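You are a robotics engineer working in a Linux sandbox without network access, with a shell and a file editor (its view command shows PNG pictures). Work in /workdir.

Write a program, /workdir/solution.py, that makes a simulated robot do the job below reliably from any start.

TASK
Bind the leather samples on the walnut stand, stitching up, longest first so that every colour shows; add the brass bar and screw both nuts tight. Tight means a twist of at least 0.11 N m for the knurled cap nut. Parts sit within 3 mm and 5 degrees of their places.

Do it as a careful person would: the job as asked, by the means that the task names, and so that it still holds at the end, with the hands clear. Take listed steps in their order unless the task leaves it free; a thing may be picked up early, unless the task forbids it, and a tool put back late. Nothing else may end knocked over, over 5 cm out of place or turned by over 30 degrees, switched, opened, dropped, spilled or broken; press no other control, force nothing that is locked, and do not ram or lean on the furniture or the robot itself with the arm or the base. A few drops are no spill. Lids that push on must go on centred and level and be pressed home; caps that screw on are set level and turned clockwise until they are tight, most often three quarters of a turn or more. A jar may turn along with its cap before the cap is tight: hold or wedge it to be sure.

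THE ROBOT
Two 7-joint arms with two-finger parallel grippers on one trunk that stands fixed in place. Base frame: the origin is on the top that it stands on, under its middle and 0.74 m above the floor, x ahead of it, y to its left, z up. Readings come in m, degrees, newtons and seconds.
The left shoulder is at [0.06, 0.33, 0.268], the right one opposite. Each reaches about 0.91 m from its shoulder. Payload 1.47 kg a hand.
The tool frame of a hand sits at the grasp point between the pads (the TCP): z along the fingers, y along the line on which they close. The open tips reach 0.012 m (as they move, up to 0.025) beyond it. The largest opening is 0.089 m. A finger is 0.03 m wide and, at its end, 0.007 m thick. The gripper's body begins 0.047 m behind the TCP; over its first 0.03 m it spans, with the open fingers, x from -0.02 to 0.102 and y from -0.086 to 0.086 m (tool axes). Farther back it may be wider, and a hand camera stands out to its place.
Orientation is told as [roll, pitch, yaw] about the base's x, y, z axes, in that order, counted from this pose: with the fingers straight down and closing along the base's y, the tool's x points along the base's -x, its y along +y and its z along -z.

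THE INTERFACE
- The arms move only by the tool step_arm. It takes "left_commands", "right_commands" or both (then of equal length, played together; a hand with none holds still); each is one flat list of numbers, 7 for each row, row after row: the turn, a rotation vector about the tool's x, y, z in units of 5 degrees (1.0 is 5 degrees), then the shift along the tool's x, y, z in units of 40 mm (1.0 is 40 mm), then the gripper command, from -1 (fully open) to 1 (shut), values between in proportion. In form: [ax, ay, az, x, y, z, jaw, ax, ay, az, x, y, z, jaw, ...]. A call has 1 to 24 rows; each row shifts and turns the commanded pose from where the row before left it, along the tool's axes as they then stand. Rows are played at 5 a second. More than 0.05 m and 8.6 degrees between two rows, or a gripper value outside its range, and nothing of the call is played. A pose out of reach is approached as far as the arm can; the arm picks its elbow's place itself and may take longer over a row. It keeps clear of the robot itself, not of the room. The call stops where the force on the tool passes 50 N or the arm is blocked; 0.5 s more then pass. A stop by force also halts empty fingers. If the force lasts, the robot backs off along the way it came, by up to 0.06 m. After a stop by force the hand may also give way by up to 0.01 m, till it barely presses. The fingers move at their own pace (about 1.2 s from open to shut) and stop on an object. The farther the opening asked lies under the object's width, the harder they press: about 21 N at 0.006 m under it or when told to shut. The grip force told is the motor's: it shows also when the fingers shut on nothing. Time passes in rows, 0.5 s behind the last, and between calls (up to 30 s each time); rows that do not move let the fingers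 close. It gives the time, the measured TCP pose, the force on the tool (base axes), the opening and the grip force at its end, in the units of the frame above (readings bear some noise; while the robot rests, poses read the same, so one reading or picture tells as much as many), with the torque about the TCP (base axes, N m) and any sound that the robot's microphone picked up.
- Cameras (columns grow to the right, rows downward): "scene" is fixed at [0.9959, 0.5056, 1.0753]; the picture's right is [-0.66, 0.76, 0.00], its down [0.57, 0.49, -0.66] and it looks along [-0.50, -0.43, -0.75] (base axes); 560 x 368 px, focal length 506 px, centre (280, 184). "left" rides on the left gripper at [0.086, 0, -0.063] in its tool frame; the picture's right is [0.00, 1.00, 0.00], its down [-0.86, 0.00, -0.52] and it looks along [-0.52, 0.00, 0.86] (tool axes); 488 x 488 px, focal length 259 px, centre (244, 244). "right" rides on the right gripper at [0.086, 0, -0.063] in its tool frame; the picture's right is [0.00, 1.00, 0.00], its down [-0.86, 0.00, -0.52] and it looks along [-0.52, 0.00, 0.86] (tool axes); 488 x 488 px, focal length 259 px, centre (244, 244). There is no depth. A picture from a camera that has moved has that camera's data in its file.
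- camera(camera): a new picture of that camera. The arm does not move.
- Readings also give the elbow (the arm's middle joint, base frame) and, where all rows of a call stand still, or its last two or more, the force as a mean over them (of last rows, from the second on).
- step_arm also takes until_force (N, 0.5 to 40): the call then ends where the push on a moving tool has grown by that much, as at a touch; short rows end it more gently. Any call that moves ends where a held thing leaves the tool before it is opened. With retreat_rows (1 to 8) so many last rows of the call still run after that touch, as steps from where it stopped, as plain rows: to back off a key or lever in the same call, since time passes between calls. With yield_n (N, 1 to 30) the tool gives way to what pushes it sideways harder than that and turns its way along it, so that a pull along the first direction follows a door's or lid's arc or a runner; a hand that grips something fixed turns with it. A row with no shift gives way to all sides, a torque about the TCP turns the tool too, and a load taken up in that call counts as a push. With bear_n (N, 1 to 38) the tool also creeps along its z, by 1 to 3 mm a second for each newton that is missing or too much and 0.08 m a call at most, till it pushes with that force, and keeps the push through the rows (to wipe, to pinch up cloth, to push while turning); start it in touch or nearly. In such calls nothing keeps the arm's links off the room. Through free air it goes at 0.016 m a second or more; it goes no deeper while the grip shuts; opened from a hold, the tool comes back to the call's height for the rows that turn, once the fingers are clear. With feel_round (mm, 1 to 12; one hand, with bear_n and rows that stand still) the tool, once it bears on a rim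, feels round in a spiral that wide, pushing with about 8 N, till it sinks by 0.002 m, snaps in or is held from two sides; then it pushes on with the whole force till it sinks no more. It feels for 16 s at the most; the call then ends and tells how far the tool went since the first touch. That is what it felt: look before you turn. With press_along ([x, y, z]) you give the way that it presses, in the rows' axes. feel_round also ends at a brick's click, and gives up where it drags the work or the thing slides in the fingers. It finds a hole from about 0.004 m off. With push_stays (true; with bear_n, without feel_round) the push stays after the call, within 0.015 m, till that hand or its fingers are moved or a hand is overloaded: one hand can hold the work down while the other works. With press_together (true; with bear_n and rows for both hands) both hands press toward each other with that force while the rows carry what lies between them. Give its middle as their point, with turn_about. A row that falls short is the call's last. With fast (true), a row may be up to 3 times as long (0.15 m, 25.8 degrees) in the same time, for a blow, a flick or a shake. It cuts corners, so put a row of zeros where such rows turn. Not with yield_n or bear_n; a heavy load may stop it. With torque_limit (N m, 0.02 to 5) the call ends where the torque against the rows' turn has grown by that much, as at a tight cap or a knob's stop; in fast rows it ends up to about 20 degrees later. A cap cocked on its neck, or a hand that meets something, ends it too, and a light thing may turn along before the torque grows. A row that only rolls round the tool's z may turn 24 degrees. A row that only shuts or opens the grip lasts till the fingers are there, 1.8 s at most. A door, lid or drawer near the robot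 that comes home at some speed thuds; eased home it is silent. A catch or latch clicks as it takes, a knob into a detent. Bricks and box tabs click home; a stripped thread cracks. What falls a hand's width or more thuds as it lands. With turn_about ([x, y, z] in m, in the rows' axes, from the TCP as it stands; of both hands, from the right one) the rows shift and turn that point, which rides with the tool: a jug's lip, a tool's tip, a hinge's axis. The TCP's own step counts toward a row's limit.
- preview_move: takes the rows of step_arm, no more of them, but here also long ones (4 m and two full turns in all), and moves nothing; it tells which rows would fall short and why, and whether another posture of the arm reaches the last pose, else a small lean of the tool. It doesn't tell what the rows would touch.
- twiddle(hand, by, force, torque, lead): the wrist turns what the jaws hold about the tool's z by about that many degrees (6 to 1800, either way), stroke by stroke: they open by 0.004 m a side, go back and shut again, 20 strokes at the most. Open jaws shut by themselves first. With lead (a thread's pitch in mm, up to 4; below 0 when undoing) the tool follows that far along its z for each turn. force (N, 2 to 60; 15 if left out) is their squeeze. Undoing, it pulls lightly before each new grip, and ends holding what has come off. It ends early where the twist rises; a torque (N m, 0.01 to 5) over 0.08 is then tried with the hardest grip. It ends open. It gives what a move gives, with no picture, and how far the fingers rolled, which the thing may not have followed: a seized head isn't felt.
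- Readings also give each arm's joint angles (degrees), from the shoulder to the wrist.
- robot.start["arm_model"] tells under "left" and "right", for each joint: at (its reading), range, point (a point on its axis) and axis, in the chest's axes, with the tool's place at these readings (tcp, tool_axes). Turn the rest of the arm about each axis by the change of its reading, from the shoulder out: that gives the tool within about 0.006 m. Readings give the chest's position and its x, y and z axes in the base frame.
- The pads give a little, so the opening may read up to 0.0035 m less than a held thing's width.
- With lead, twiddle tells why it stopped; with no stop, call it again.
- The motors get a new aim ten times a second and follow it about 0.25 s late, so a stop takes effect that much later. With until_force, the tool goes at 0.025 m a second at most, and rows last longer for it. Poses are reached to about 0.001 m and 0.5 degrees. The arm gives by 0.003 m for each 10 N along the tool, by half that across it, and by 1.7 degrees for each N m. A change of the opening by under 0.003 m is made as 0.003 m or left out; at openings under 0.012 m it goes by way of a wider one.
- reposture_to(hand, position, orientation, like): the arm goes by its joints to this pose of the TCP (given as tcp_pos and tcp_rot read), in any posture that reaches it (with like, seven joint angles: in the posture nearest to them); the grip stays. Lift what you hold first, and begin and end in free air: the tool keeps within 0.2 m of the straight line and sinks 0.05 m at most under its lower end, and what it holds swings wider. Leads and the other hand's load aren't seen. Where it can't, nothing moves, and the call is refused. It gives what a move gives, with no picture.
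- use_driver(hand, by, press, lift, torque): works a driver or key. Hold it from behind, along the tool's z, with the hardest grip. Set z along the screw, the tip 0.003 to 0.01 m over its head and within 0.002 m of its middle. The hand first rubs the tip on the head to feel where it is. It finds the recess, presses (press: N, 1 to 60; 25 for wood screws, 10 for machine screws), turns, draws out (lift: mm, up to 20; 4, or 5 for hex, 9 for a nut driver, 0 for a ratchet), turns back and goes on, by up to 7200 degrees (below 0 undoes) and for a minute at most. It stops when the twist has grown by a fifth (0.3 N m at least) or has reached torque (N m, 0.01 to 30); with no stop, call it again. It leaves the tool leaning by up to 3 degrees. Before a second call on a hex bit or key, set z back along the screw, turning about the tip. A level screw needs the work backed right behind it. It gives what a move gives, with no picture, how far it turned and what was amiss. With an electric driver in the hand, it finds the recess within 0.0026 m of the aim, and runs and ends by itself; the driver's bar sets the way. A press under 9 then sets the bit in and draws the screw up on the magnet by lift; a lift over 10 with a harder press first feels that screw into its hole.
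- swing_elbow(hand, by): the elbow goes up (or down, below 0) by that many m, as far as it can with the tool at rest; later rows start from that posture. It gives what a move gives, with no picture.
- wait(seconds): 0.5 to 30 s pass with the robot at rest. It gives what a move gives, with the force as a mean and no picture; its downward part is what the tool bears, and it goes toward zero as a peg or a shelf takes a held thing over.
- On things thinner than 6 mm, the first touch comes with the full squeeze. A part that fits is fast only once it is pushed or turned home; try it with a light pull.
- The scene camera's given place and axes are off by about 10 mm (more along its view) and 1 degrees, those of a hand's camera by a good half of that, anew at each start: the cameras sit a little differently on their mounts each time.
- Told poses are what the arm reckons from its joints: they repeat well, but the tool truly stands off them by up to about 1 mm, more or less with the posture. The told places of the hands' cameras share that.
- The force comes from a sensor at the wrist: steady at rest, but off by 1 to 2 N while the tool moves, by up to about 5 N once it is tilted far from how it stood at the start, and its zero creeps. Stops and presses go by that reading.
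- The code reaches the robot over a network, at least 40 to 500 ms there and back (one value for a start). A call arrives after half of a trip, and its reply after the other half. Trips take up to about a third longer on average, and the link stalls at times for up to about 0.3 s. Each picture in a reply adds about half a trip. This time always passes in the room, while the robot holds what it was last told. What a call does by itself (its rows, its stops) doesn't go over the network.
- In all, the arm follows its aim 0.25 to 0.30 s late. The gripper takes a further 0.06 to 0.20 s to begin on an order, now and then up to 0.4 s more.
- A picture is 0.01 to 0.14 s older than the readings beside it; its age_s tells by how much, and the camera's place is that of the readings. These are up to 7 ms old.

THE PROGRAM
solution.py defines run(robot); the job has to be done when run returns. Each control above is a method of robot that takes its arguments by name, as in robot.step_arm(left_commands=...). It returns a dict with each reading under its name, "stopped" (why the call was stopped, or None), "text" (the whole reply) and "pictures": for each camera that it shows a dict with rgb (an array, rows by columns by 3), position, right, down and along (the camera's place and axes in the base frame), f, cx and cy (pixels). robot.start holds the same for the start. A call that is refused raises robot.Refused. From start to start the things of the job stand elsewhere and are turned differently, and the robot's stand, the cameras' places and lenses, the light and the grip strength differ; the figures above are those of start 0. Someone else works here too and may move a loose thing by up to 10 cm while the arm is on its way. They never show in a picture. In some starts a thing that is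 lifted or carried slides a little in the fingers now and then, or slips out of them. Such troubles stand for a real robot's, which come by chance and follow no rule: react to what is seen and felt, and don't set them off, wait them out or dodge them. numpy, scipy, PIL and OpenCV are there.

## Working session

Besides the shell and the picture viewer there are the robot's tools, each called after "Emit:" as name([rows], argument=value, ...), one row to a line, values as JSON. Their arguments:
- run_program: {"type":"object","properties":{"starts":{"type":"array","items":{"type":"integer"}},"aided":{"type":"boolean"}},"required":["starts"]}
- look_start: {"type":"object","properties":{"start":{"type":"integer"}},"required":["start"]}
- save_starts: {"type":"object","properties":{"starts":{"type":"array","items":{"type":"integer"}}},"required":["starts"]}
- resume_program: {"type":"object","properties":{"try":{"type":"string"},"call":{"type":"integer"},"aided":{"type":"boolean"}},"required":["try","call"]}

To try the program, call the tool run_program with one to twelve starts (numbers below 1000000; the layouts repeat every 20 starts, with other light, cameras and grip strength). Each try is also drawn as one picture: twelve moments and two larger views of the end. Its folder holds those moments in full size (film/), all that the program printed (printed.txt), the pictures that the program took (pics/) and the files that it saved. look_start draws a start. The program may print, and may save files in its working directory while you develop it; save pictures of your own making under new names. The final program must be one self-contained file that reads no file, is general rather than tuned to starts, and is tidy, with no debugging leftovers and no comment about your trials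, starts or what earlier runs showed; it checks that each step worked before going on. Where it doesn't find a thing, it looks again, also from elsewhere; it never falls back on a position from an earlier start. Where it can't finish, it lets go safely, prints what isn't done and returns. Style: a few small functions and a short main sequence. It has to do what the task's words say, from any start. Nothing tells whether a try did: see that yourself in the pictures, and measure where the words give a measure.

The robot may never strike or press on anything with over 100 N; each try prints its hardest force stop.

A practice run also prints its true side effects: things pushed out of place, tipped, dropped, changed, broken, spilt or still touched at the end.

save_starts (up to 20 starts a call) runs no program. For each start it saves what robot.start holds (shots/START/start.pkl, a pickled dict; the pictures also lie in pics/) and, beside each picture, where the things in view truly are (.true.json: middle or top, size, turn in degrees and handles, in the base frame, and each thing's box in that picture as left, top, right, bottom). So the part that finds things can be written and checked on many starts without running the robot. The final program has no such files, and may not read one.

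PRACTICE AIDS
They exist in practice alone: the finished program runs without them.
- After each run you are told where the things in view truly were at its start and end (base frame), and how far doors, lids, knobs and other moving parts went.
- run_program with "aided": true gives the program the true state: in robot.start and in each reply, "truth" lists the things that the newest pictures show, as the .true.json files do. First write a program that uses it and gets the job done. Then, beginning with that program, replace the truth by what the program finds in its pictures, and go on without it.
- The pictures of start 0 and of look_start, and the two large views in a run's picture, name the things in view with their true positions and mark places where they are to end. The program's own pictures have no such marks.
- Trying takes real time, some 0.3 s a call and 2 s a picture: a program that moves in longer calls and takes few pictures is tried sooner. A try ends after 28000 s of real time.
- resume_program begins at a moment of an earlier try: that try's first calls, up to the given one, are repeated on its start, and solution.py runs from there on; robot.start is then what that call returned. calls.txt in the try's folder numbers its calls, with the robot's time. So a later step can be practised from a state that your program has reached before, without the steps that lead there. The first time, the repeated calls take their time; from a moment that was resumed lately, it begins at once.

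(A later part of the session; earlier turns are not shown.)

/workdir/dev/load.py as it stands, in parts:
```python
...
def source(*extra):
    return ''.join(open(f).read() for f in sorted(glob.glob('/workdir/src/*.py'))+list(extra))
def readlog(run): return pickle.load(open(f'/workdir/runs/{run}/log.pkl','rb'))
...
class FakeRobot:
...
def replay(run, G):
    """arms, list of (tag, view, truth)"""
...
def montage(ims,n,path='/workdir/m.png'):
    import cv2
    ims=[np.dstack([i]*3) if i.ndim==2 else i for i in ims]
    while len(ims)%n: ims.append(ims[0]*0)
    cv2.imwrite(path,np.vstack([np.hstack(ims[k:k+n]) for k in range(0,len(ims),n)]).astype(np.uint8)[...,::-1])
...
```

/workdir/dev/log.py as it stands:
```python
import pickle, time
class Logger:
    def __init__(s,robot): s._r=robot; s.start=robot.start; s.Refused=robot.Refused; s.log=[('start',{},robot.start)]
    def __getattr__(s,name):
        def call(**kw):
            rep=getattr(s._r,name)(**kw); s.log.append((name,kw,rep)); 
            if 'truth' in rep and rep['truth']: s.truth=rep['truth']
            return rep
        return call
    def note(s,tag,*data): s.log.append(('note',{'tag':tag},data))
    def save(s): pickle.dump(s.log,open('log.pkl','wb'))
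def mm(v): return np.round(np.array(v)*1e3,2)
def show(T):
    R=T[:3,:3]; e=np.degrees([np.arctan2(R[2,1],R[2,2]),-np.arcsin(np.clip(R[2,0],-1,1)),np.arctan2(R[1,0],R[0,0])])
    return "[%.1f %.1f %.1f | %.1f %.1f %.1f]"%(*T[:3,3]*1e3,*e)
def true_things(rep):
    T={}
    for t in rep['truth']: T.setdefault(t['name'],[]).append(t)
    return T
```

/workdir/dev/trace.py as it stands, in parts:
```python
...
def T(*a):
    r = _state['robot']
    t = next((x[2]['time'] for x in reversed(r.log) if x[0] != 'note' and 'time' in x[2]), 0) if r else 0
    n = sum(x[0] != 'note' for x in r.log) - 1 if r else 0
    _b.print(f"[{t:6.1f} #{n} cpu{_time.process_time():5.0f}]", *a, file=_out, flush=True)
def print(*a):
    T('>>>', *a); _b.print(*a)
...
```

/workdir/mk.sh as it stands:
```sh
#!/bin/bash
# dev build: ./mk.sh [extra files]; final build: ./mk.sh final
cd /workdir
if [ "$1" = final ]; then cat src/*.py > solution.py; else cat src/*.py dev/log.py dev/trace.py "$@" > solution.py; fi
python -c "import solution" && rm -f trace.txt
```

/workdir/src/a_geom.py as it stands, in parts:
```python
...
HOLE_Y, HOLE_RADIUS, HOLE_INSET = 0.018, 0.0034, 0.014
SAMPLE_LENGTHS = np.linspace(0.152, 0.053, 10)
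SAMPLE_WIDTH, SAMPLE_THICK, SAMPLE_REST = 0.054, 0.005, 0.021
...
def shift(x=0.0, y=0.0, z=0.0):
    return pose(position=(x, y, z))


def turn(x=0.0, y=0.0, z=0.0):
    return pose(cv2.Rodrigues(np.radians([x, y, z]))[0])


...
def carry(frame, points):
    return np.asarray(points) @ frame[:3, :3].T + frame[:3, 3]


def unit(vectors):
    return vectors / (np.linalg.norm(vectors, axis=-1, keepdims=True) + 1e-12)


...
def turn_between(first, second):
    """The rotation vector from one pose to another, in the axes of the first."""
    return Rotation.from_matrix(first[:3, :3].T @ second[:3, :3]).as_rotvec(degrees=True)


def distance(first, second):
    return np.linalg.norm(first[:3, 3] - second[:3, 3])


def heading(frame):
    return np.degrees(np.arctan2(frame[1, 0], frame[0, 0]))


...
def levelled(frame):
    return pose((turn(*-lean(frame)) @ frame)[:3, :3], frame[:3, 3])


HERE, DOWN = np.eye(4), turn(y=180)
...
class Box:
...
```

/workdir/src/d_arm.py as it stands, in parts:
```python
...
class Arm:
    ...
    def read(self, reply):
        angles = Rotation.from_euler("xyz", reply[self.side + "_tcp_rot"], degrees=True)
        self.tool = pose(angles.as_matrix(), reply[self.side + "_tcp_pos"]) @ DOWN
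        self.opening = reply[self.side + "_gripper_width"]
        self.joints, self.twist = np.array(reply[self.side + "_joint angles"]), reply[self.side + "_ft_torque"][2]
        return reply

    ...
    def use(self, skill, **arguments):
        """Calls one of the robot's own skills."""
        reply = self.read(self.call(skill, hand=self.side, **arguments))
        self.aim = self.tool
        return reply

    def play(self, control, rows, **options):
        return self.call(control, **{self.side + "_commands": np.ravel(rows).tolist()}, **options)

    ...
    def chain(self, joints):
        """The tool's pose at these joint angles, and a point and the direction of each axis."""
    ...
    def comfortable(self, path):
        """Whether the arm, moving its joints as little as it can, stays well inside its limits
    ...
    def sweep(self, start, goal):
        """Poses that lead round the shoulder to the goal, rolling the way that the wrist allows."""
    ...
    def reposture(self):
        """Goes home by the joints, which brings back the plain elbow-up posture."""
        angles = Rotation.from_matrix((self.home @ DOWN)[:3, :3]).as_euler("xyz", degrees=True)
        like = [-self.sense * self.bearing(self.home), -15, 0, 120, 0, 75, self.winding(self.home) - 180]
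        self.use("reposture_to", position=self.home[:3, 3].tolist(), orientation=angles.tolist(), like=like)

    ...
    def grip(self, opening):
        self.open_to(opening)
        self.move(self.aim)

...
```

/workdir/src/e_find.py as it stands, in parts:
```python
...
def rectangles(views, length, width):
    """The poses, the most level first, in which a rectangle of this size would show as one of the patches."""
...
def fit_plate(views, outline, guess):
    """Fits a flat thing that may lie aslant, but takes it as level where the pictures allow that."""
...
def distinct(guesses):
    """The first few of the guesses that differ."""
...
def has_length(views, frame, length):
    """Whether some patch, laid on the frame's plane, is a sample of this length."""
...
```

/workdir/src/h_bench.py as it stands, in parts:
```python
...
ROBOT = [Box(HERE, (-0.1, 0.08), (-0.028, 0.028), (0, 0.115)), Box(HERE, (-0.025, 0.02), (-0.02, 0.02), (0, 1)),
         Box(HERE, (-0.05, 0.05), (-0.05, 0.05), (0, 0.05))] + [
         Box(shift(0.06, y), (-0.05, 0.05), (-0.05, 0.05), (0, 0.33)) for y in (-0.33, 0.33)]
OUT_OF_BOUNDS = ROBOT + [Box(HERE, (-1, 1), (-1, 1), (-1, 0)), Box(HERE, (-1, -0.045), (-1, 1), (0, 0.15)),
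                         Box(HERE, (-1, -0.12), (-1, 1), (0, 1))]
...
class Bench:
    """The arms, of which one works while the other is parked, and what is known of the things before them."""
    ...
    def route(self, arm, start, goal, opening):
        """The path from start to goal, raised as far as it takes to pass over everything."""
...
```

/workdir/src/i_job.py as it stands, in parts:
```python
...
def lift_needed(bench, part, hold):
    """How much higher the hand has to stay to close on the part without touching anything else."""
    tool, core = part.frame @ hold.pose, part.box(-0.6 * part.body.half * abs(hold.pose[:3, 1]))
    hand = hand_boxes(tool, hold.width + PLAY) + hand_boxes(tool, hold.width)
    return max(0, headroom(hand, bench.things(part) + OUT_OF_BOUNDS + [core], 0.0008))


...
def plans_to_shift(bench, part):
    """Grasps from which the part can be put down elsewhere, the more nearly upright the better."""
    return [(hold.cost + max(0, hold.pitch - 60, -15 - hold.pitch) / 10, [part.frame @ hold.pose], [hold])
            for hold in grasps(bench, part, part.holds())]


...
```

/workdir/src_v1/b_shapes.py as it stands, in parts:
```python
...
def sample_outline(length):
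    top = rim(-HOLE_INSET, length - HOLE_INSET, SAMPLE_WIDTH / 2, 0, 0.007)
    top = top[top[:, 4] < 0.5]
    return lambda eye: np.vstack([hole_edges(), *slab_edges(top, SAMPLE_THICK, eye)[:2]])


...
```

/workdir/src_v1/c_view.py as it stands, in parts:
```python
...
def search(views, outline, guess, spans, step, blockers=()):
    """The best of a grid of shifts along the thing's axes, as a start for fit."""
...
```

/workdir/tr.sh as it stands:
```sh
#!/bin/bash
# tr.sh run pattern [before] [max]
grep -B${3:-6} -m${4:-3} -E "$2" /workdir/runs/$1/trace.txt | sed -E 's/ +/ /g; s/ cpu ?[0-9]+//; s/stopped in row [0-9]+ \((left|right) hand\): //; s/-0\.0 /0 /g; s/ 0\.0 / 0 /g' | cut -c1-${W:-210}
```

```bash
cd /workdir; W=230 ./tr.sh 021_start14 "second nut is (out|not)" 14 2; echo; grep -h -A1 "twist" runs/021_start*/trace.txt | grep -E "torque|resists" | sed -E 's/ +/ /g; s/\[[^]]*\]//g' | cut -c1-140 | sort | uniq -c | sort -rn | head -20
```

```text
[ 820.2 #495] use twiddle {'by': 720, 'lead': 1.0, 'torque': 0.125} -> None 720.0 [425.0 64.8 110.4 | 178.9 0.8 -2.3] 25.9
[ 878.3 #497] use twiddle {'by': 720, 'lead': 1.0, 'torque': 0.125} -> the twist at the wrist rose to the torque asked for 674.0 [425.8 65.5 107.6 | 178.8 1.2 -1.6] 25.9
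[ 881.8 #500] stopped right the torque grew by the amount asked; th [424.8 65.7 107.5 | 178.8 1.2 -3.6] goal [425.1 65.6 107.6 | 178.4 0.4 -31.6] twist -0.11
[ 883.1 #501] resists -> True
[ 883.1 #501] fasten . the second nut
[ 883.1 #501] look_round . [0.014 0.256 0.006] 0.017
[ 883.1 #502] preview row 12: the arm would meet the other arm; short by 0.009 m and 5.0 degrees; another posture of the arm reaches [84.1 145.3 119.8 | 180.0 -40.0 180.0]
[ 883.1 #503] preview row 10: the arm would meet the other arm; short by 0.009 m and 4.0 degrees; another posture of the arm reaches [40.9 145.3 136.9 | 180.0 -20.0 180.0]
[ 883.1 #503] choose 15 -> right NONE
[ 883.1 #504] preview row 12: the arm would meet the other arm; short by 0.009 m and 5.0 degrees; another posture of the arm reaches [84.1 145.3 119.8 | 180.0 -40.0 180.0]
[ 883.1 #505] preview row 10: the arm would meet the other arm; short by 0.009 m and 4.0 degrees; another posture of the arm reaches [40.9 145.3 136.9 | 180.0 -20.0 180.0]
[ 883.1 #505] choose 15 -> right NONE
[ 883.1 #505] look_round -> [0]
[ 883.1 #505] fit_nut -> ([13.8 256.4 -1.0 | 0 0 0.0], 0.010)
[ 883.1 #505] >>> Trouble: the second nut is not to be seen.
--
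[ 932.0 #538] look_round . [0.014 0.256 0.006] 0.017
[ 932.0 #539] choose 15 -> left 3.21 [124.9 186.1 119.8 | 180.0 -40.0 90.0]
[ 945.4 #545] picture 68 left [125.8 186.2 119.2 | -179.9 -39.9 89.8]
[ 945.4 #545] park .
[ 960.1 #551] choose 3 -> right 3.28 [41.0 145.3 136.9 | 180.0 -20.0 180.0]
[ 976.1 #558] picture 69 right [40.7 146.1 137.5 | 179.7 -20.3 179.9]
[ 976.1 #558] look_round -> [2]
[ 976.1 #558] fit_nut -> ([15.9 256.5 1.3 | 0 0 0.0], 0.506)
[ 976.1 #558] locate -> None the second nut @[15.9 256.5 0.5 | 0 0 0.0]
[ 976.1 #558] choose 0 -> right NONE
[ 976.1 #558] park .
[ 993.1 #564] preview row 22: the arm would meet the robot's body; short by 0.039 m and 5.0 degrees; no clear posture reaches the la [19.3 243.9 25.4 | 180.0 -60.0 105.0]
[ 993.1 #565] preview row 22: the arm would meet the robot's body; short by 0.029 m and 3.0 degrees; another posture of the arm reac [20.5 239.6 17.6 | 180.0 -60.0 105.0]
[ 993.1 #565] choose 13 -> left NONE
[ 993.1 #565] >>> Trouble: the second nut is out of reach.

     17  resists -> True
      3  stopped left stopped in row 3 (left hand): the torque grew by the amount asked; the  goal  twist -0.1
      2  use twiddle {'by': 720, 'lead': 1.0, 'torque': 0.125} -> the twist at the wrist rose to the torque asked for 1.0  25.9
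      2  stopped right stopped in row 3 (right hand): the torque grew by the amount asked; th  goal  twist -0.11
      2  stopped left stopped in row 3 (left hand): the torque grew by the amount asked; the  goal  twist -0.08
      1  use twiddle {'by': 720, 'lead': 1.0, 'torque': 0.125} -> the twist at the wrist rose to the torque asked for 701.0  26.0
      1  use twiddle {'by': 720, 'lead': 1.0, 'torque': 0.125} -> the twist at the wrist rose to the torque asked for 693.0  26.0
      1  use twiddle {'by': 720, 'lead': 1.0, 'torque': 0.125} -> the twist at the wrist rose to the torque asked for 689.0  26.0
      1  use twiddle {'by': 720, 'lead': 1.0, 'torque': 0.125} -> the twist at the wrist rose to the torque asked for 688.0  27.2
      1  use twiddle {'by': 720, 'lead': 1.0, 'torque': 0.125} -> the twist at the wrist rose to the torque asked for 677.0  26.5
      1  use twiddle {'by': 720, 'lead': 1.0, 'torque': 0.125} -> the twist at the wrist rose to the torque asked for 676.0  26.5
      1  use twiddle {'by': 720, 'lead': 1.0, 'torque': 0.125} -> the twist at the wrist rose to the torque asked for 676.0  26.4
      1  use twiddle {'by': 720, 'lead': 1.0, 'torque': 0.125} -> the twist at the wrist rose to the torque asked for 674.0  25.9
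      1  use twiddle {'by': 720, 'lead': 1.0, 'torque': 0.125} -> the twist at the wrist rose to the torque asked for 671.0  26.5
      1  use twiddle {'by': 720, 'lead': 1.0, 'torque': 0.125} -> the twist at the wrist rose to the torque asked for 592.0  26.5
      1  use twiddle {'by': 720, 'lead': 1.0, 'torque': 0.125} -> the twist at the wrist rose to the torque asked for 40.0  26.2
      1  use twiddle {'by': 720, 'lead': 1.0, 'torque': 0.125} -> the twist at the wrist rose to the torque asked for 20.0  26.1
      1  use twiddle {'by': 720, 'lead': 1.0, 'torque': 0.125} -> the twist at the wrist rose to the torque asked for 2.0  26.0
      1  use twiddle {'by': 720, 'lead': 1.0, 'torque': 0.125} -> the twist at the wrist rose to the torque asked for 11.0  26.0
      1  use twiddle {'by': 720, 'lead': 1.0, 'torque': 0.125} -> the twist at the wrist rose to the torque asked for 1.0  26.0
```

```bash
cd /workdir; cat > /tmp/el2.py <<'E'
import sys; sys.path.insert(0,'/workdir')
from dev.load import *
exec(source('/workdir/dev/log.py'))
out=[]
for s in (3,11,15,8):
    log=[x for x in readlog(f'021_start{s}') if x[0]!='note']; robot=FakeRobot(log[0][2]); arms={k:Arm(robot,k) for k in('left','right')}
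    for i,(n,kw,r) in enumerate(log):
        if n=='step_arm' and not r['stopped']:
            side='left' if 'left_commands' in kw else 'right'; a=arms[side]; rows=np.reshape(kw[side+'_commands'],(-1,7))
            if len(rows)>4:
                g=a.tool; joints=a.joints; tool,points,axes=a.chain(joints); e0=points[3].copy()
                for row in rows:
                    g=g@shift(*row[3:6]*0.04)@turn(*row[:3]*5)
                    for _ in range(2):
                        rates=np.vstack([np.cross(axes,tool[:3,3]-points).T,axes.T]); error=np.r_[(g-tool)[:3,3],np.radians(tool[:3,:3]@turn_between(tool,g))]
                        joints=joints+np.degrees(rates.T@np.linalg.solve(rates@rates.T+1e-5*np.eye(6),error)); tool,points,axes=a.chain(joints)
                out.append((s,i,e0[0],points[3,0],r[side+'_elbow'][0],np.linalg.norm(points[3]-r[side+'_elbow'])))
        if 'left_tcp_pos' in r and n!='preview_move':
            for a in arms.values(): a.read(r)
o=np.array(out); d=o[:,4]-o[:,3]
print(len(o),np.percentile(d,[0,1,5,50,95,99,100]).round(3)); print(o[np.argsort(o[:,4])[:8]].round(3)); print(o[np.argsort(d)[:4]].round(3))
E
python /tmp/el2.py
```

```text
533 [-0.007 -0.005 -0.002  0.     0.003  0.006  0.007]
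[[ 3.00e+00  3.90e+01 -5.70e-02 -9.90e-02 -1.02e-01  4.00e-03]
 [ 1.10e+01  3.90e+01 -5.90e-02 -1.01e-01 -1.00e-01  1.00e-03]
 [ 1.50e+01  3.90e+01 -3.80e-02 -8.00e-02 -8.40e-02  5.00e-03]
 [ 1.50e+01  1.06e+02 -4.10e-02 -8.20e-02 -8.10e-02  1.00e-03]
 [ 8.00e+00  3.90e+01 -1.70e-02 -5.70e-02 -5.80e-02  1.00e-03]
 [ 8.00e+00  6.32e+02  8.90e-02 -4.30e-02 -4.30e-02  3.00e-03]
 [ 1.10e+01  3.00e+01  2.22e-01 -3.80e-02 -3.40e-02  4.00e-03]
 [ 1.50e+01  6.78e+02  9.00e-03 -3.10e-02 -3.30e-02  5.00e-03]]
[[3.00e+00 5.70e+01 5.20e-02 3.00e-02 2.30e-02 7.00e-03]
 [1.50e+01 1.61e+02 4.90e-02 1.09e-01 1.03e-01 6.00e-03]
 [8.00e+00 5.80e+01 7.20e-02 5.20e-02 4.60e-02 6.00e-03]
 [1.10e+01 4.40e+02 5.00e-03 4.70e-02 4.20e-02 7.00e-03]]
```

```bash
cd /workdir; cat > dev/x2.py <<'E'
import re
def experiment(robot):
    b = Bench(robot)
    for arm in b.arms[::-1]: arm.reposture()
    for arm in b.arms:
        T(arm.side)
        for pitch in (0, 20, 40, 60, 75, -20, -40):
            out = []
            for yaw in range(0, 360, 20):
                tool = shift(0.017, 0.256, 0.010) @ turn(z=yaw) @ turn(y=pitch) @ DOWN @ shift(0, 0, -0.02)
                path = arm.sweep(arm.aim, shift(z=0.1) @ tool); path = path[::-1][::1 + len(path) // 20][::-1] + [shift(z=0.05) @ tool, tool]
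                try: t = arm.play('preview_move', arm.rows(path, 1, 180))['text']
                except Trouble as e: out.append('R'); continue
                if 'every row' in t: out.append('OK'); continue
                rows = re.search(r'row ([\d, ]+)', t).group(1).replace(' ', '').split(',')
                m = re.search(r'short by ([\d.]+)', t)
                out.append(('last' if str(len(path)) in rows else 'mid') + ('A' if 'another posture' in t else '') + ('o' if 'other arm' in t else 'b' if 'body' in t else '?'))
            T(pitch, ' '.join('%s:%s' % (y, o) for y, o in zip(range(0, 360, 20), out)))
E
./mk.sh dev/x2.py
```

```text
(no output)
```

Emit:
run_program(starts=[14], aided=true)

```text
start 14: the program ran to its end; ended at 43 s after 254 calls; force stops 0; side effects: none; picture: runs/022_start14/film.png
truly, at the start (base frame, m): walnut sample stand middle [0.36, 0.049, 0.044], turned -91.0 degrees; black leather sample middle [0.228, 0.245, 0.019], turned 90.0 degrees; red leather sample middle [0.248, -0.074, 0.019], turned 88.0 degrees; blue leather sample middle [0.236, -0.238, 0.019], turned 88.0 degrees; brown leather sample middle [0.211, 0.163, 0.019], turned 90.0 degrees; green leather sample middle [0.228, -0.155, 0.019], turned 88.0 degrees; orange leather sample middle [0.392, -0.161, 0.019], turned 88.0 degrees; grey leather sample middle [0.375, 0.163, 0.019], turned 90.0 degrees; yellow leather sample middle [0.399, -0.244, 0.019], turned 88.0 degrees; pink leather sample middle [0.409, -0.08, 0.019], turned 88.0 degrees; cream leather sample middle [0.388, 0.245, 0.019], turned 90.0 degrees; knurled cap nut middle [0.47, 0.245, 0.007], turned -143.0 degrees; knurled cap nut middle [0.017, 0.256, 0.007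], turned 98.0 degrees; short divider middle [0.391, -0.328, 0.025], turned -180.0 degrees; short divider middle [0.391, -0.37, 0.025], turned -180.0 degrees; red dauber middle [0.281, -0.33, 0.058], turned 90.0 degrees
truly, at the end (base frame, m): walnut sample stand middle [0.36, 0.049, 0.044], turned -91.0 degrees; black leather sample middle [0.228, 0.245, 0.019], turned 90.0 degrees; red leather sample middle [0.248, -0.074, 0.019], turned 88.0 degrees; blue leather sample middle [0.236, -0.238, 0.019], turned 88.0 degrees; brown leather sample middle [0.211, 0.163, 0.019], turned 90.0 degrees; green leather sample middle [0.228, -0.155, 0.019], turned 88.0 degrees; orange leather sample middle [0.392, -0.161, 0.019], turned 88.0 degrees; grey leather sample middle [0.375, 0.163, 0.019], turned 90.0 degrees; yellow leather sample middle [0.399, -0.244, 0.019], turned 88.0 degrees; pink leather sample middle [0.409, -0.08, 0.019], turned 88.0 degrees; cream leather sample middle [0.388, 0.245, 0.019], turned 90.0 degrees; brass binding bar middle [0.22, 0.38, 0.008], turned 33.0 degrees; knurled cap nut middle [0.47, 0.245, 0.007], turned -143.0 degrees; knurled cap nut middle [0.017, 0.256, 0.007], turned 98.0 degrees; long divider middle [0.416, -0.62, 0.025], turned 90.0 degrees; letter a type middle [0.287, 0.523, 0.02], turned 90.0 degrees
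```

```bash
cd /workdir; cut -c22- runs/022_start14/trace.txt | sed 's/last/-/g'
```

```text
left
 0 0:-b 20:-b 40:-b 60:-b 80:-b 100:-b 120:-b 140:-b 160:-b 180:-b 200:-b 220:-b 240:-b 260:-b 280:-b 300:-b 320:-b 340:-b
 20 0:-b 20:-b 40:-b 60:-b 80:-b 100:-b 120:-b 140:-b 160:-b 180:-b 200:-b 220:-b 240:-b 260:-b 280:-b 300:-b 320:-b 340:-b
 40 0:-b 20:-b 40:-b 60:-b 80:-b 100:-b 120:-b 140:-b 160:-b 180:-b 200:-b 220:-b 240:-b 260:-b 280:-b 300:-b 320:-b 340:-b
 60 0:-b 20:-b 40:-b 60:-b 80:-b 100:-b 120:-b 140:-b 160:-b 180:-b 200:-b 220:-b 240:-Ab 260:-b 280:-Ab 300:-b 320:-b 340:-b
 75 0:-b 20:-b 40:-b 60:-b 80:-b 100:-b 120:-b 140:-b 160:-b 180:-b 200:-b 220:-Ab 240:-Ab 260:-b 280:-b 300:-Ab 320:-b 340:-b
] -20 0:-b 20:-b 40:-b 60:-b 80:-b 100:-b 120:-b 140:-b 160:-b 180:-b 200:-b 220:-b 240:-b 260:-b 280:-b 300:-b 320:-b 340:-b
] -40 0:-b 20:-b 40:-b 60:OK 80:OK 100:-b 120:-b 140:-b 160:-b 180:-b 200:-b 220:-b 240:-b 260:-b 280:-b 300:-b 320:-b 340:-b
] right
] 0 0:-o 20:-o 40:-o 60:-o 80:-o 100:-o 120:-o 140:-o 160:-o 180:-o 200:-o 220:-o 240:-o 260:-o 280:-o 300:-o 320:-o 340:-o
] 20 0:-o 20:-o 40:-o 60:-o 80:-o 100:-o 120:-o 140:-o 160:-o 180:-o 200:-o 220:-o 240:-o 260:-o 280:-o 300:-o 320:-o 340:-o
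] 40 0:-o 20:-o 40:-o 60:-? 80:-? 100:-o 120:-o 140:-o 160:-o 180:-o 200:-o 220:-o 240:-o 260:-o 280:-o 300:-o 320:-o 340:-o
] 60 0:-o 20:-o 40:-? 60:-? 80:-? 100:-? 120:-o 140:-o 160:-b 180:-o 200:-o 220:-o 240:-b 260:-o 280:-Ao 300:-o 320:-o 340:-o
] 75 0:-o 20:-? 40:-? 60:-? 80:-? 100:-? 120:-o 140:-o 160:-o 180:-o 200:-o 220:-Ao 240:-? 260:-? 280:-b 300:-Ab 320:-o 340:-o
] -20 0:-o 20:-o 40:-o 60:-o 80:-o 100:-o 120:-o 140:-o 160:-o 180:-o 200:-o 220:-o 240:-o 260:-o 280:-o 300:-o 320:-o 340:-o
] -40 0:-o 20:-o 40:-o 60:-Ao 80:-? 100:-o 120:-o 140:-o 160:-o 180:-o 200:-o 220:-o 240:-? 260:-? 280:-o 300:-o 320:-o 340:-o
] end
```

```bash
cd /workdir; cat > dev/x2.py <<'E'
import re
def verdict(arm, tool):
    path = arm.sweep(arm.aim, shift(z=0.1) @ tool); path = path[::-1][::1 + len(path) // 20][::-1] + [shift(z=0.05) @ tool, tool]
    try: t = arm.play('preview_move', arm.rows(path, 1, 180))['text']
    except Trouble as e: return 'R'
    if 'every row' in t: return 'OK'
    rows = re.search(r'row ([\d, ]+)', t).group(1).replace(' ', '').split(',')
    return ('-' if str(len(path)) in rows else 'm') + ('A' if 'another posture' in t else '')
def experiment(robot):
    b = Bench(robot)
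    for arm in b.arms[::-1]: arm.reposture()
    arm = b.arms[0]; out = unit(np.array([0.017 - 0.06, 0.256 - 0.33, 0]))
    for opening in (0.03, 0.0888):
        arm.grip(opening); T('opening', opening)
        for pitch, yaws in ((-30, (45, 60, 75, 90, 105)), (-15, (45, 60, 75, 90)), (0, (0, 60, 150, 330)), (30, (150, 195, 240, 285, 330)), (45, (195, 240, 285, 330))):
            res = []
            for yaw in yaws:
                for away in (0, 0.01, 0.02, 0.03, 0.045, 0.06, 0.08):
                    v = verdict(arm, shift(*np.array([0.017, 0.256, 0.010]) + away * out) @ turn(z=yaw) @ turn(y=pitch) @ DOWN @ shift(0, 0, -0.02))
                    if v in ('OK', '-A'): break
                res.append('%s:%s@%d' % (yaw, v, away * 1000))
            T(pitch, *res)
E
./mk.sh dev/x2.py
```

```text
(no output)
```

Emit:
resume_program(try="022_start14", call=1)

```text
start 14: the program ran to its end; ended at 34 s after 168 calls; force stops 0; side effects: none; picture: runs/023_start14/film.png
truly, at the start (base frame, m): walnut sample stand middle [0.36, 0.049, 0.044], turned -91.0 degrees; black leather sample middle [0.228, 0.245, 0.019], turned 90.0 degrees; red leather sample middle [0.248, -0.074, 0.019], turned 88.0 degrees; blue leather sample middle [0.236, -0.238, 0.019], turned 88.0 degrees; brown leather sample middle [0.211, 0.163, 0.019], turned 90.0 degrees; green leather sample middle [0.228, -0.155, 0.019], turned 88.0 degrees; orange leather sample middle [0.392, -0.161, 0.019], turned 88.0 degrees; grey leather sample middle [0.375, 0.163, 0.019], turned 90.0 degrees; yellow leather sample middle [0.399, -0.244, 0.019], turned 88.0 degrees; pink leather sample middle [0.409, -0.08, 0.019], turned 88.0 degrees; cream leather sample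 middle [0.388, 0.245, 0.019], turned 90.0 degrees; knurled cap nut middle [0.47, 0.245, 0.007], turned -143.0 degrees; knurled cap nut middle [0.017, 0.256, 0.007], turned 98.0 degrees; short divider middle [0.391, -0.328, 0.025], turned -180.0 degrees; short divider middle [0.391, -0.37, 0.025], turned -180.0 degrees; red dauber middle [0.281, -0.33, 0.058], turned 90.0 degrees
truly, at the end (base frame, m): walnut sample stand middle [0.36, 0.049, 0.044], turned -91.0 degrees; black leather sample middle [0.228, 0.245, 0.019], turned 90.0 degrees; red leather sample middle [0.248, -0.074, 0.019], turned 88.0 degrees; blue leather sample middle [0.236, -0.238, 0.019], turned 88.0 degrees; brown leather sample middle [0.211, 0.163, 0.019], turned 90.0 degrees; green leather sample middle [0.228, -0.155, 0.019], turned 88.0 degrees; orange leather sample middle [0.392, -0.161, 0.019], turned 88.0 degrees; grey leather sample middle [0.375, 0.163, 0.019], turned 90.0 degrees; yellow leather sample middle [0.399, -0.244, 0.019], turned 88.0 degrees; pink leather sample middle [0.409, -0.08, 0.019], turned 88.0 degrees; cream leather sample middle [0.388, 0.245, 0.019], turned 90.0 degrees; brass binding bar middle [0.22, 0.38, 0.008], turned 33.0 degrees; knurled cap nut middle [0.47, 0.245, 0.007], turned -143.0 degrees; knurled cap nut middle [0.017, 0.256, 0.007], turned 98.0 degrees; long divider middle [0.416, -0.62, 0.025], turned 90.0 degrees; letter a type middle [0.287, 0.523, 0.02], turned 90.0 degrees
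```

```bash
cd /workdir; cut -c20- runs/023_start14/trace.txt
```

```text
] opening 0.03
0] -30 45:-A@10 60:-A@10 75:-A@0 90:-A@0 105:-A@10
0] -15 45:-A@20 60:-A@20 75:-A@30 90:-A@20
1] 0 0:-A@60 60:-A@45 150:-A@80 330:-A@80
1] 30 150:mA@80 195:-A@20 240:OK@30 285:OK@30 330:OK@45
1] 45 195:-A@20 240:-A@0 285:-A@0 330:OK@45
1] opening 0.0888
1] -30 45:-A@10 60:-A@0 75:OK@0 90:-A@0 105:-A@10
 1] -15 45:-A@20 60:-A@20 75:-A@30 90:-A@20
 1] 0 0:-A@80 60:-A@45 150:-A@80 330:-A@80
 1] 30 150:-@80 195:-A@45 240:OK@30 285:OK@30 330:OK@60
 1] 45 195:-A@30 240:-A@0 285:OK@10 330:OK@60
 1] end
```

```bash
cd /workdir; cat > dev/x2.py <<'E'
import re
def experiment(robot):
    b = Bench(robot)
    for arm in b.arms[::-1]: arm.reposture()
    arm = b.arms[0]; nut = b.parts[-1]; nut.frame = shift(0.017, 0.256, 0.0005)
    ROBOT[3:] = []; OUT_OF_BOUNDS[3:5] = []
    plans = [p for p in plans_to_shift(b, nut) if abs(p[2][0].pitch) >= 30]
    plans = [p for p in plans if unit(carry(p[1][0], (0, 0, -0.1)) - carry(p[1][0], (0, 0, 0)))[:2] @ unit(np.array([0.3, -1])) > 0.3]
    T(len(plans)); arm.grip(0.03)
    angles = Rotation.from_matrix((arm.home @ DOWN)[:3, :3]).as_euler("xyz", degrees=True)
    for like in ([-40, -15, 0, 120, 0, 75, -140], [20, -25, -50, 118, -18, 82, -120], [-100, -25, 50, 118, 18, 82, -158], [45, 35, -115, 118, 30, 85, -160], [20, 55, -95, 118, 50, 90, -160]):
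        arm.use("reposture_to", position=arm.home[:3, 3].tolist(), orientation=angles.tolist(), like=like)
        T(like, arm.joints, robot.log[-1][2]['left_elbow']); res = []
        for cost, (tool,), (hold,) in plans:
            path = b.route(arm, arm.aim, tool, 0.03) + [tool]
            rows = arm.rows(path[::-1][::1 + len(path) // 23][::-1], 1, 180)
            t = arm.play('preview_move', rows)['text']
            if 'every row' in t: res.append('%s p%d y%.0f c%.1f %s;' % ('OK', hold.pitch, heading(levelled(tool @ DOWN)), cost, arm.comfortable(path)))
        T(*res)
E
./mk.sh dev/x2.py
```

```text
(no output)
```

Emit:
resume_program(try="022_start14", call=1)

```text
start 14: the program ran to its end; ended at 75 s after 328 calls; force stops 0; side effects: none; picture: runs/024_start14/film.png
truly, at the start (base frame, m): walnut sample stand middle [0.36, 0.049, 0.044], turned -91.0 degrees; black leather sample middle [0.228, 0.245, 0.019], turned 90.0 degrees; red leather sample middle [0.248, -0.074, 0.019], turned 88.0 degrees; blue leather sample middle [0.236, -0.238, 0.019], turned 88.0 degrees; brown leather sample middle [0.211, 0.163, 0.019], turned 90.0 degrees; green leather sample middle [0.228, -0.155, 0.019], turned 88.0 degrees; orange leather sample middle [0.392, -0.161, 0.019], turned 88.0 degrees; grey leather sample middle [0.375, 0.163, 0.019], turned 90.0 degrees; yellow leather sample middle [0.399, -0.244, 0.019], turned 88.0 degrees; pink leather sample middle [0.409, -0.08, 0.019], turned 88.0 degrees; cream leather sample middle [0.388, 0.245, 0.019], turned 90.0 degrees; knurled cap nut middle [0.47, 0.245, 0.007], turned -143.0 degrees; knurled cap nut middle [0.017, 0.256, 0.007], turned 98.0 degrees; short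 divider middle [0.391, -0.328, 0.025], turned -180.0 degrees; short divider middle [0.391, -0.37, 0.025], turned -180.0 degrees; red dauber middle [0.281, -0.33, 0.058], turned 90.0 degrees
truly, at the end (base frame, m): walnut sample stand middle [0.36, 0.049, 0.044], turned -91.0 degrees; black leather sample middle [0.228, 0.245, 0.019], turned 90.0 degrees; red leather sample middle [0.248, -0.074, 0.019], turned 88.0 degrees; blue leather sample middle [0.236, -0.238, 0.019], turned 88.0 degrees; brown leather sample middle [0.211, 0.163, 0.019], turned 90.0 degrees; green leather sample middle [0.228, -0.155, 0.019], turned 88.0 degrees; orange leather sample middle [0.392, -0.161, 0.019], turned 88.0 degrees; grey leather sample middle [0.375, 0.163, 0.019], turned 90.0 degrees; yellow leather sample middle [0.399, -0.244, 0.019], turned 88.0 degrees; pink leather sample middle [0.409, -0.08, 0.019], turned 88.0 degrees; cream leather sample middle [0.388, 0.245, 0.019], turned 90.0 degrees; brass binding bar middle [0.22, 0.38, 0.008], turned 33.0 degrees; knurled cap nut middle [0.47, 0.245, 0.007], turned -143.0 degrees; knurled cap nut middle [0.017, 0.256, 0.007], turned 98.0 degrees; long divider middle [0.416, -0.62, 0.025], turned 90.0 degrees; letter a type middle [0.287, 0.523, 0.02], turned 90.0 degrees
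```

```bash
cd /workdir; cut -c20- runs/024_start14/trace.txt | cut -c1-700
```

```text
] 64
] [-40, -15, 0, 120, 0, 75, -140] [ -37.4  -15.4   -2.3  118.    -0.6   77.4 -139.6] [0.0368, 0.3149, 0.5641]
3] OK p-30 y90 c5.2 False; OK p-30 y105 c5.2 False;
3] [20, -25, -50, 118, -18, 82, -120] [  19.6  -25.3  -48.6  117.2  -18.9   80.9 -122.7] [-0.015, 0.399, 0.5482]
 5] OK p-30 y90 c5.2 False; OK p-30 y105 c5.2 False;
 5] [-100, -25, 50, 118, 18, 82, -158] [ -93.5  -22.9   44.4  117.6   16.    79.7 -154.3] [0.1019, 0.2529, 0.552]
 7] OK p-30 y90 c5.2 False; OK p-30 y105 c5.2 False;
 7] [45, 35, -115, 118, 30, 85, -160] [  62.4   37.6 -122.3  115.9   31.    87.1 -167.8] [0.172, 0.2119, 0.5168]
 9]
 9] [20, 55, -95, 118, 50, 90, -160] [  56.2   44.  -120.9  115.3   36.5   90.9 -173. ] [0.2001, 0.202, 0.4979]
12]
12] end
```

```bash
cd /workdir; cat > /tmp/t3.py <<'E'
import sys; sys.path.insert(0,'/workdir')
from dev.load import *
exec(source('/workdir/dev/log.py'))
log=readlog('022_start14'); b=Bench(FakeRobot(log[0][2]))
for a in b.arms: a.read(log[2][2]); a.aim=a.tool
arm=b.arms[0]; nut=b.parts[-1]; nut.frame=shift(0.017,0.256,0.0005)
for half in (0.05,0.04,0.0):
    OUT_OF_BOUNDS[4]=Box(shift(0.06,0.33),(-half,half),(-half,half),(0,0.33))
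    plans=[p for p in plans_to_shift(b,nut) if p[2][0].pitch==-30 and 80<heading(levelled(p[1][0]@DOWN))<110]
    print(half,len(plans))
for cost,(tool,),(hold,) in plans:
    path=b.route(arm,arm.aim,tool,0.03)+[tool]; joints=arm.joints; t,points,axes=arm.chain(joints); J=[]
    for goal in path:
        for _ in range(2):
            rates=np.vstack([np.cross(axes,t[:3,3]-points).T,axes.T]); error=np.r_[(goal-t)[:3,3],np.radians(t[:3,:3]@turn_between(t,goal))]
            joints=joints+np.degrees(rates.T@np.linalg.solve(rates@rates.T+1e-5*np.eye(6),error)); t,points,axes=arm.chain(joints)
        links=np.vstack([np.linspace(points[k],points[k+1],8) for k in (1,3,5)])
        J.append(np.r_[joints,points[3]*1e3,np.hypot(*links[:,:2].T).min()*1e3,distance(t,goal)*1e3])
    print(show(tool),lift_needed(b,nut,hold)); print(np.min(J,0).round(),np.max(J,0).round(),J[-1].round(),sep='\n')
E
python /tmp/t3.py
```

```text
0.05 4
0.04 6
0.0 6
[17.0 245.9 25.0 | 180.0 30.0 -90.0] 0.005730127018917287
[ -38.  -68.   -2.  118.   -1.   69. -139. -185.  256.  396.  122.    0.]
[ 48. -15.  82. 173.  60.  96. -32.  37. 493. 564. 282.   0.]
[  44.  -61.   82.  173.   60.   87.  -34. -159.  468.  414.  172.    0.]
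[17.0 238.1 20.5 | 180.0 30.0 -90.0] 0.010230127018912795
[ -38.  -65.   -2.  118.   -1.   68. -139. -180.  257.  409.  120.    0.]
[ 46. -15.  84. 172.  60.  93. -32.  37. 480. 564. 282.   0.]
[  41.  -58.   84.  172.   60.   84.  -34. -161.  450.  428.  164.    0.]
[17.0 253.7 29.5 | 180.0 30.0 -90.0] 0.0012301270189217786
[ -38.  -70.   -2.  118.   -1.   69. -139. -189.  256.  384.  124.    0.]
[ 50. -15.  81. 174.  61.  98. -33.  37. 504. 564. 282.   0.]
[  47.  -65.   81.  174.   61.   91.  -33. -157.  486.  400.  180.    0.]
[19.6 246.2 25.0 | 180.0 30.0 -75.0] 0.005730127018917287
[ -38.  -67.   -2.  118.   -1.   71. -139. -184.  256.  400.  130.    0.]
[ 42. -15.  80. 175.  62.  97. -26.  37. 469. 564. 282.   0.]
[  38.  -60.   80.  175.   62.   87.  -27. -169.  442.  422.  175.    0.]
[21.6 238.7 20.5 | 180.0 30.0 -75.0] 0.010230127018912795
[ -38.  -64.   -2.  118.   -1.   70. -139. -178.  256.  413.  129.    0.]
[ 40. -15.  81. 174.  61.  94. -26.  37. 456. 564. 282.   0.]
[  34.  -56.   81.  174.   61.   84.  -28. -167.  422.  436.  167.    0.]
[17.6 253.8 29.5 | 180.0 30.0 -75.0] 0.0012301270189217786
[ -38.  -70.   -2.  118.   -1.   71. -139. -188.  256.  387.  130.    0.]
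[ 44. -15.  78. 176.  62.  99. -25.  37. 482. 564. 282.   0.]
[  41.  -64.   78.  176.   62.   91.  -27. -168.  461.  407.  183.    0.]
```

```bash
cd /workdir; W=190 ./tr.sh 021_start8 "slipped|did not close" 7 4 | grep -v -E "picture|refit ->|stitching"; echo; W=190 ./tr.sh 021_start19 "slipped" 7 1 | grep -v -E "picture|refit ->"; grep -E "bar" runs/021_start19/trace.txt | head -0
```

```text
[ 560.6 #373] pick_up -> True sample 10
[ 560.6 #373] thread . sample 10
[ 566.8 #378] hover -> [235.5 47.7 83.5 | 179.9 -0.8 177.7]
[ 571.8 #382] stopped right the held thing left the tool; the comma [235.1 47.5 101.5 | 179.7 -0.9 177.8] goal [235.5 47.7 101.6 | 179.9 -0.8 177.7] twist 0.0
[ 571.8 #382] >>> Trouble: sample 10 slipped out of the fingers.
--
[ 640.7 #432] look_round -> [2]
[ 640.7 #432] fit_bar -> best ([272.3 46.4 66.1 | 1.0 86.1 177.6], 0.550)
[ 640.7 #432] locate -> None the bar @[272.3 46.4 66.1 | 1.0 86.1 177.6]
[ 640.7 #432] choose 0 -> left NONE
[ 640.7 #433] choose 30 -> left 5.21 [280.4 45.9 84.5 | -179.9 11.1 176.6]
[ 653.2 #441] >>> Trouble: the fingers did not close on the bar.
--
[ 749.3 #505] choose 52 -> right 1.63 [92.8 161.3 22.1 | 180.0 -15.0 139.2]
[ 760.0 #512] pick_up -> True the bar
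[ 760.0 #512] put_down .
[ 760.0 #513] choose 511 -> right 1.79 [323.2 -106.9 35.0 | 180.0 -14.9 179.3]
[ 764.2 #515] stopped right the held thing left the tool; the comma [97.5 158.7 57.2 | 180.0 -15.2 140.0] goal [323.2 -106.9 62.9 | 180.0 -14.9 179.3] twist 0.01
[ 764.2 #515] >>> Trouble: the bar slipped out of the fingers.
--
[ 961.5 #646] choose 48 -> left 0.00 [442.5 339.4 38.2 | 180.0 0 -60.0] [442.5 339.4 38.2 | 180.0 0 -150.0] [221.7 30.9 106.0 | 180.0 0 177.4]
[ 966.2 #650] fit_nut -> ([442.7 339.4 8.9 | 0 0 0.0], 0.548)
[ 966.2 #650] fit_nut -> ([442.8 339.5 8.5 | 0 0 0.0], 0.578)
[ 980.8 #658] pick_up -> True the first nut
[ 980.8 #658] start_nut . the first nut
[ 983.6 #660] stopped left the held thing left the tool; the comman [426.4 243.6 68.1 | 180.0 0.1 -158.0] goal [251.1 29.7 136.9 | -180.0 0.1 177.6] twist 0.0
[ 983.6 #660] >>> Trouble: the first nut slipped out of the fingers.

[ 482.9 #361] locate -> None the bar @[456.7 330.7 14.5 | -14.9 0.3 -89.0]
[ 482.9 #362] choose 6 -> left 0.76 [460.8 330.7 29.6 | 165.1 0.3 -89.0] [240.2 58.9 91.4 | 180.0 0 176.8]
[ 491.7 #369] pick_up -> True the bar
[ 491.7 #369] thread . the bar
[ 494.1 #371] stopped left the held thing left the tool; the comman [447.5 274.7 65.2 | 167.8 -2.9 -103.6] goal [270.2 57.2 127.7 | 179.9 0.1 176.9] twist -0.02
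[ 494.1 #371] >>> Trouble: the bar slipped out of the fingers.
```

```bash
cd /workdir; grep -n -A60 "fasten . the first nut" runs/021_start19/trace.txt | grep -v -E "picture|refit ->|park|look_round" | sed -E 's/ +/ /g; s/ cpu ?[0-9]+//; s/-0\.0 /0 /g; s/ 0\.0 / 0 /g' | cut -c1-170 | head -44
```

```text
273:[ 585.5 #449] fasten . the first nut
275-[ 585.5 #450] choose 225 -> left 1.32 [489.9 273.0 38.1 | 180.0 0 -150.0]
277-[ 593.0 #456] choose 120 -> left 1.32 [425.3 255.7 38.1 | 180.0 0 -0.0]
280-[ 601.1 #461] fit_nut -> ([457.2 253.8 4.6 | 0 30.0 -10.0], 0.393)
281-[ 601.1 #461] locate -> None the first nut @[457.2 253.8 4.6 | 0 30.0 -10.0]
282-[ 601.1 #461] choose 0 -> left NONE
283-[ 601.1 #462] choose 105 -> left 0.47 [469.5 251.0 30.8 | -172.6 -0.8 3.0]
285-[ 608.2 #467] fit_nut -> ([457.0 253.4 4.9 | 0 30.0 0.0], 0.410)
286-[ 608.2 #467] fit_nut -> ([456.5 253.3 4.6 | 0 30.0 0.0], 0.398)
287-[ 608.2 #467] pick_up -> False the first nut @[456.5 253.3 4.6 | 0 30.0 0.0]
288-[ 608.2 #467] locate -> None the first nut @[456.5 253.3 4.6 | 0 30.0 0.0]
289-[ 608.2 #467] choose 0 -> left NONE
290-[ 608.2 #468] choose 101 -> left 0.69 [465.3 253.3 30.2 | 180.0 15.0 -0.0]
292-[ 614.6 #473] fit_nut -> ([457.1 252.2 7.6 | 0 45.0 10.0], 0.372)
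293-[ 614.6 #473] fit_nut -> ([454.4 252.2 5.7 | 0 45.0 10.0], 0.381)
294-[ 614.6 #473] pick_up -> False the first nut @[454.4 252.2 5.7 | 0 45.0 10.0]
295-[ 614.6 #473] locate -> None the first nut @[454.4 252.2 5.7 | 0 45.0 10.0]
296-[ 614.6 #473] choose 0 -> left NONE
297-[ 614.6 #474] choose 88 -> left 0.72 [468.7 252.6 30.7 | -169.5 -1.0 20.5]
299-[ 621.2 #479] fit_nut -> ([456.7 253.2 9.8 | 0 60.0 0.0], 0.386)
300-[ 621.2 #479] fit_nut -> ([454.4 252.8 7.2 | 0 60.0 0.0], 0.377)
301-[ 621.2 #479] pick_up -> False the first nut @[454.4 252.8 7.2 | 0 60.0 0.0]
302-[ 621.2 #479] locate -> None the first nut @[454.4 252.8 7.2 | 0 60.0 0.0]
303-[ 621.2 #479] choose 0 -> left NONE
304-[ 621.2 #480] choose 81 -> left 0.00 [469.4 252.8 30.9 | 180.0 0 -0.0]
306-[ 626.8 #485] fit_nut -> ([455.6 253.1 6.7 | 0 45.0 0.0], 0.387)
307-[ 626.8 #485] fit_nut -> ([454.5 253.1 5.7 | 0 45.0 0.0], 0.397)
308-[ 626.8 #485] pick_up -> False the first nut @[454.5 253.1 5.7 | 0 45.0 0.0]
309-[ 626.8 #485] locate -> None the first nut @[454.5 253.1 5.7 | 0 45.0 0.0]
310-[ 626.8 #485] choose 0 -> left NONE
311-[ 626.8 #486] choose 91 -> left 0.72 [468.6 251.0 30.7 | -169.5 -1.0 10.5]
313-[ 632.6 #491] fit_nut -> ([458.3 252.9 7.0 | 0 30.0 0.0], 0.395)
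314-[ 632.6 #491] fit_nut -> ([456.4 253.0 4.6 | 0 30.0 0.0], 0.411)
315-[ 632.6 #491] pick_up -> False the first nut @[456.4 253.0 4.6 | 0 30.0 0.0]
316-[ 632.6 #491] locate -> None the first nut @[456.4 253.0 4.6 | 0 30.0 0.0]
317-[ 632.6 #491] choose 0 -> left NONE
318-[ 632.6 #492] choose 101 -> left 0.70 [465.1 253.0 30.2 | 180.0 15.0 -0.0]
320-[ 639.3 #497] fit_nut -> ([457.0 253.1 10.2 | 0 60.0 0.0], 0.395)
321-[ 639.3 #497] fit_nut -> ([452.9 253.0 7.2 | 0 60.0 0.0], 0.381)
322-[ 639.3 #497] pick_up -> False the first nut @[452.9 253.0 7.2 | 0 60.0 0.0]
323-[ 639.3 #497] >>> Trouble: the first nut does not come to lie well.
324-[ 639.3 #497] let_go .
326-[ 648.8 #502] survey .
--
```

```bash
cd /workdir; grep -h "fit_bar ->" runs/021_*/trace.txt | sed -E 's/.*best//' | cut -c1-70 | tr '\n' ';' | cut -c1-1500; echo; cat > /tmp/t4.py <<'E'
import sys,re,time; sys.path.insert(0,'/workdir')
from dev.load import *
exec(source('/workdir/dev/log.py'))
for run in sys.argv[1:]:
    arms,V=replay(run,globals()); views=[v for _,v,_ in V[:6]]
    arms['left'].mount=[x for x in readlog(run) if x[0]=='note'][10][2][0] if 0 else arms['left'].mount
    montage([v.rgb for v in views],3)
    for k,length in enumerate(SAMPLE_LENGTHS[:4]):
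        guesses=[m@shift(HOLE_INSET-length/2) for m in rectangles(views,length,SAMPLE_WIDTH)]
        res=[fit_plate(views,sample_outline(length),g) for g in distinct(guesses)]
        res=sorted(res,key=lambda r:-r[1])[:4]
        print(run,k+1,len(guesses),*['%s %.2f %s;'%(show(f),s,has_length(views,f,length)) for f,s in res])
E
python /tmp/t4.py 021_start0; grep -E "^\[.*\]     sample" runs/021_start0/trace.txt | head -10 | cut -c22-
```

```text
 ([176.2 319.7 16.1 | 0.0 -0.0 -117.5], 0.874); ([338.3 313.8 15.8 | 0.0 -0.0 -119.4], 0.738); ([178.1 347.0 15.5 | -0.0 0.0 92.0], 0.762); ([325.1 -108.8 15.8 | -0.0 -0.0 94.5], 0.750); ([250.3 386.0 12.5 | 9.3 -1.0 -179.0], 0.725); ([316.4 316.6 15.9 | 0.0 0.0 -179.5], 0.806); ([220.3 381.2 12.9 | 6.4 8.4 124.4], 0.581); ([339.4 -89.6 16.0 | 0.0 0.0 177.6], 0.731); ([461.1 214.3 11.7 | 0.8 -15.8 159.9], 0.431);[ 843.2 #492 cpu   41]   fit_bar -> [0];[ 856.3 #502 cpu   42]   fit_bar -> [0]; ([459.2 214.8 14.9 | 10.0 -17.6 151.8], 0.757); ([103.2 98.0 8.4 | 0.0 0.0 -100.1], 0.844); ([371.5 374.9 12.8 | 6.5 11.3 119.9], 0.750); ([456.7 330.7 14.5 | -14.9 0.3 -89.0], 0.784); ([455.6 308.2 14.7 | -15.2 -2.1 -94.1], 0.761); ([314.7 320.8 15.9 | 0.0 0.0 -142.7], 0.842); ([272.3 46.4 66.1 | 1.0 86.1 177.6], 0.550); ([276.1 47.2 64.7 | -5.8 -40.6 -176.5], 0.507); ([89.4 164.2 7.9 | -0.0 -0.0 139.2], 0.769); ([282.8 46.4 66.5 | 0.9 18.2 177.1], 0.450); ([91.4 160.5 8.1 | -0.0 0.0 121.5], 0.748); ([319.6 -106.8 15.9 | -0.0 0.0 179.5], 0.689);

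021_start0 1 46 [191.5 241.3 19.1 | 0.0 -0.0 0.6] 0.81 True; [315.7 242.6 19.1 | 0.0 0.0 -179.4] 0.49 True; [315.7 242.6 19.1 | 0.0 0.0 -179.4] 0.49 True; [326.6 242.7 19.0 | 0.0 0.0 -179.5] 0.48 False;
021_start0 2 58 [191.5 241.3 19.1 | -0.0 -0.0 0.6] 0.80 True; [191.6 241.3 19.2 | -0.0 -0.0 0.6] 0.79 True; [192.2 159.0 19.8 | -0.0 -0.0 0.6] 0.74 False; [179.1 -227.9 9.3 | -7.8 -4.5 -2.7] 0.65 False;
021_start0 3 74 [184.0 -224.6 21.7 | -0.0 -0.0 -4.4] 0.78 True; [192.2 159.0 19.8 | -0.0 -0.0 0.6] 0.77 False; [192.1 159.0 19.7 | -0.0 -0.0 0.6] 0.77 False; [184.0 -224.6 21.7 | -0.0 -0.0 -4.4] 0.77 True;
021_start0 4 88 [192.2 159.0 19.8 | -0.0 -0.0 0.6] 0.80 True; [192.2 159.0 19.8 | -0.0 -0.0 0.5] 0.80 True; [189.9 -143.0 21.2 | 0.0 -0.0 -4.6] 0.66 False; [189.2 -221.0 34.9 | 8.7 6.0 -7.1] 0.66 False;
     sample 1 @[191.5 241.3 19.1 | 0.0 -0.0 0.6]
     sample 2 @[177.1 -229.0 5.4 | -8.8 -7.0 -1.8]
     sample 3 @[184.0 -224.6 21.7 | -0.0 -0.0 -4.4]
     sample 4 @[192.2 159.0 19.8 | -0.0 -0.0 0.6]
     sample 5 @[190.0 -143.0 21.2 | -0.0 -0.0 -4.5]
     sample 6 @[359.4 -156.8 21.2 | -0.0 -0.0 -4.8]
     sample 7 @[372.5 160.5 20.1 | -0.0 -0.0 0.6]
     sample 8 @[372.7 -240.0 21.7 | -0.0 -0.0 -4.6]
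     sample 9 @[395.9 -77.4 20.8 | 0.0 -0.0 -4.6]
     sample 10 @[401.7 242.9 20.1 | 0.0 -0.0 0.7]
```

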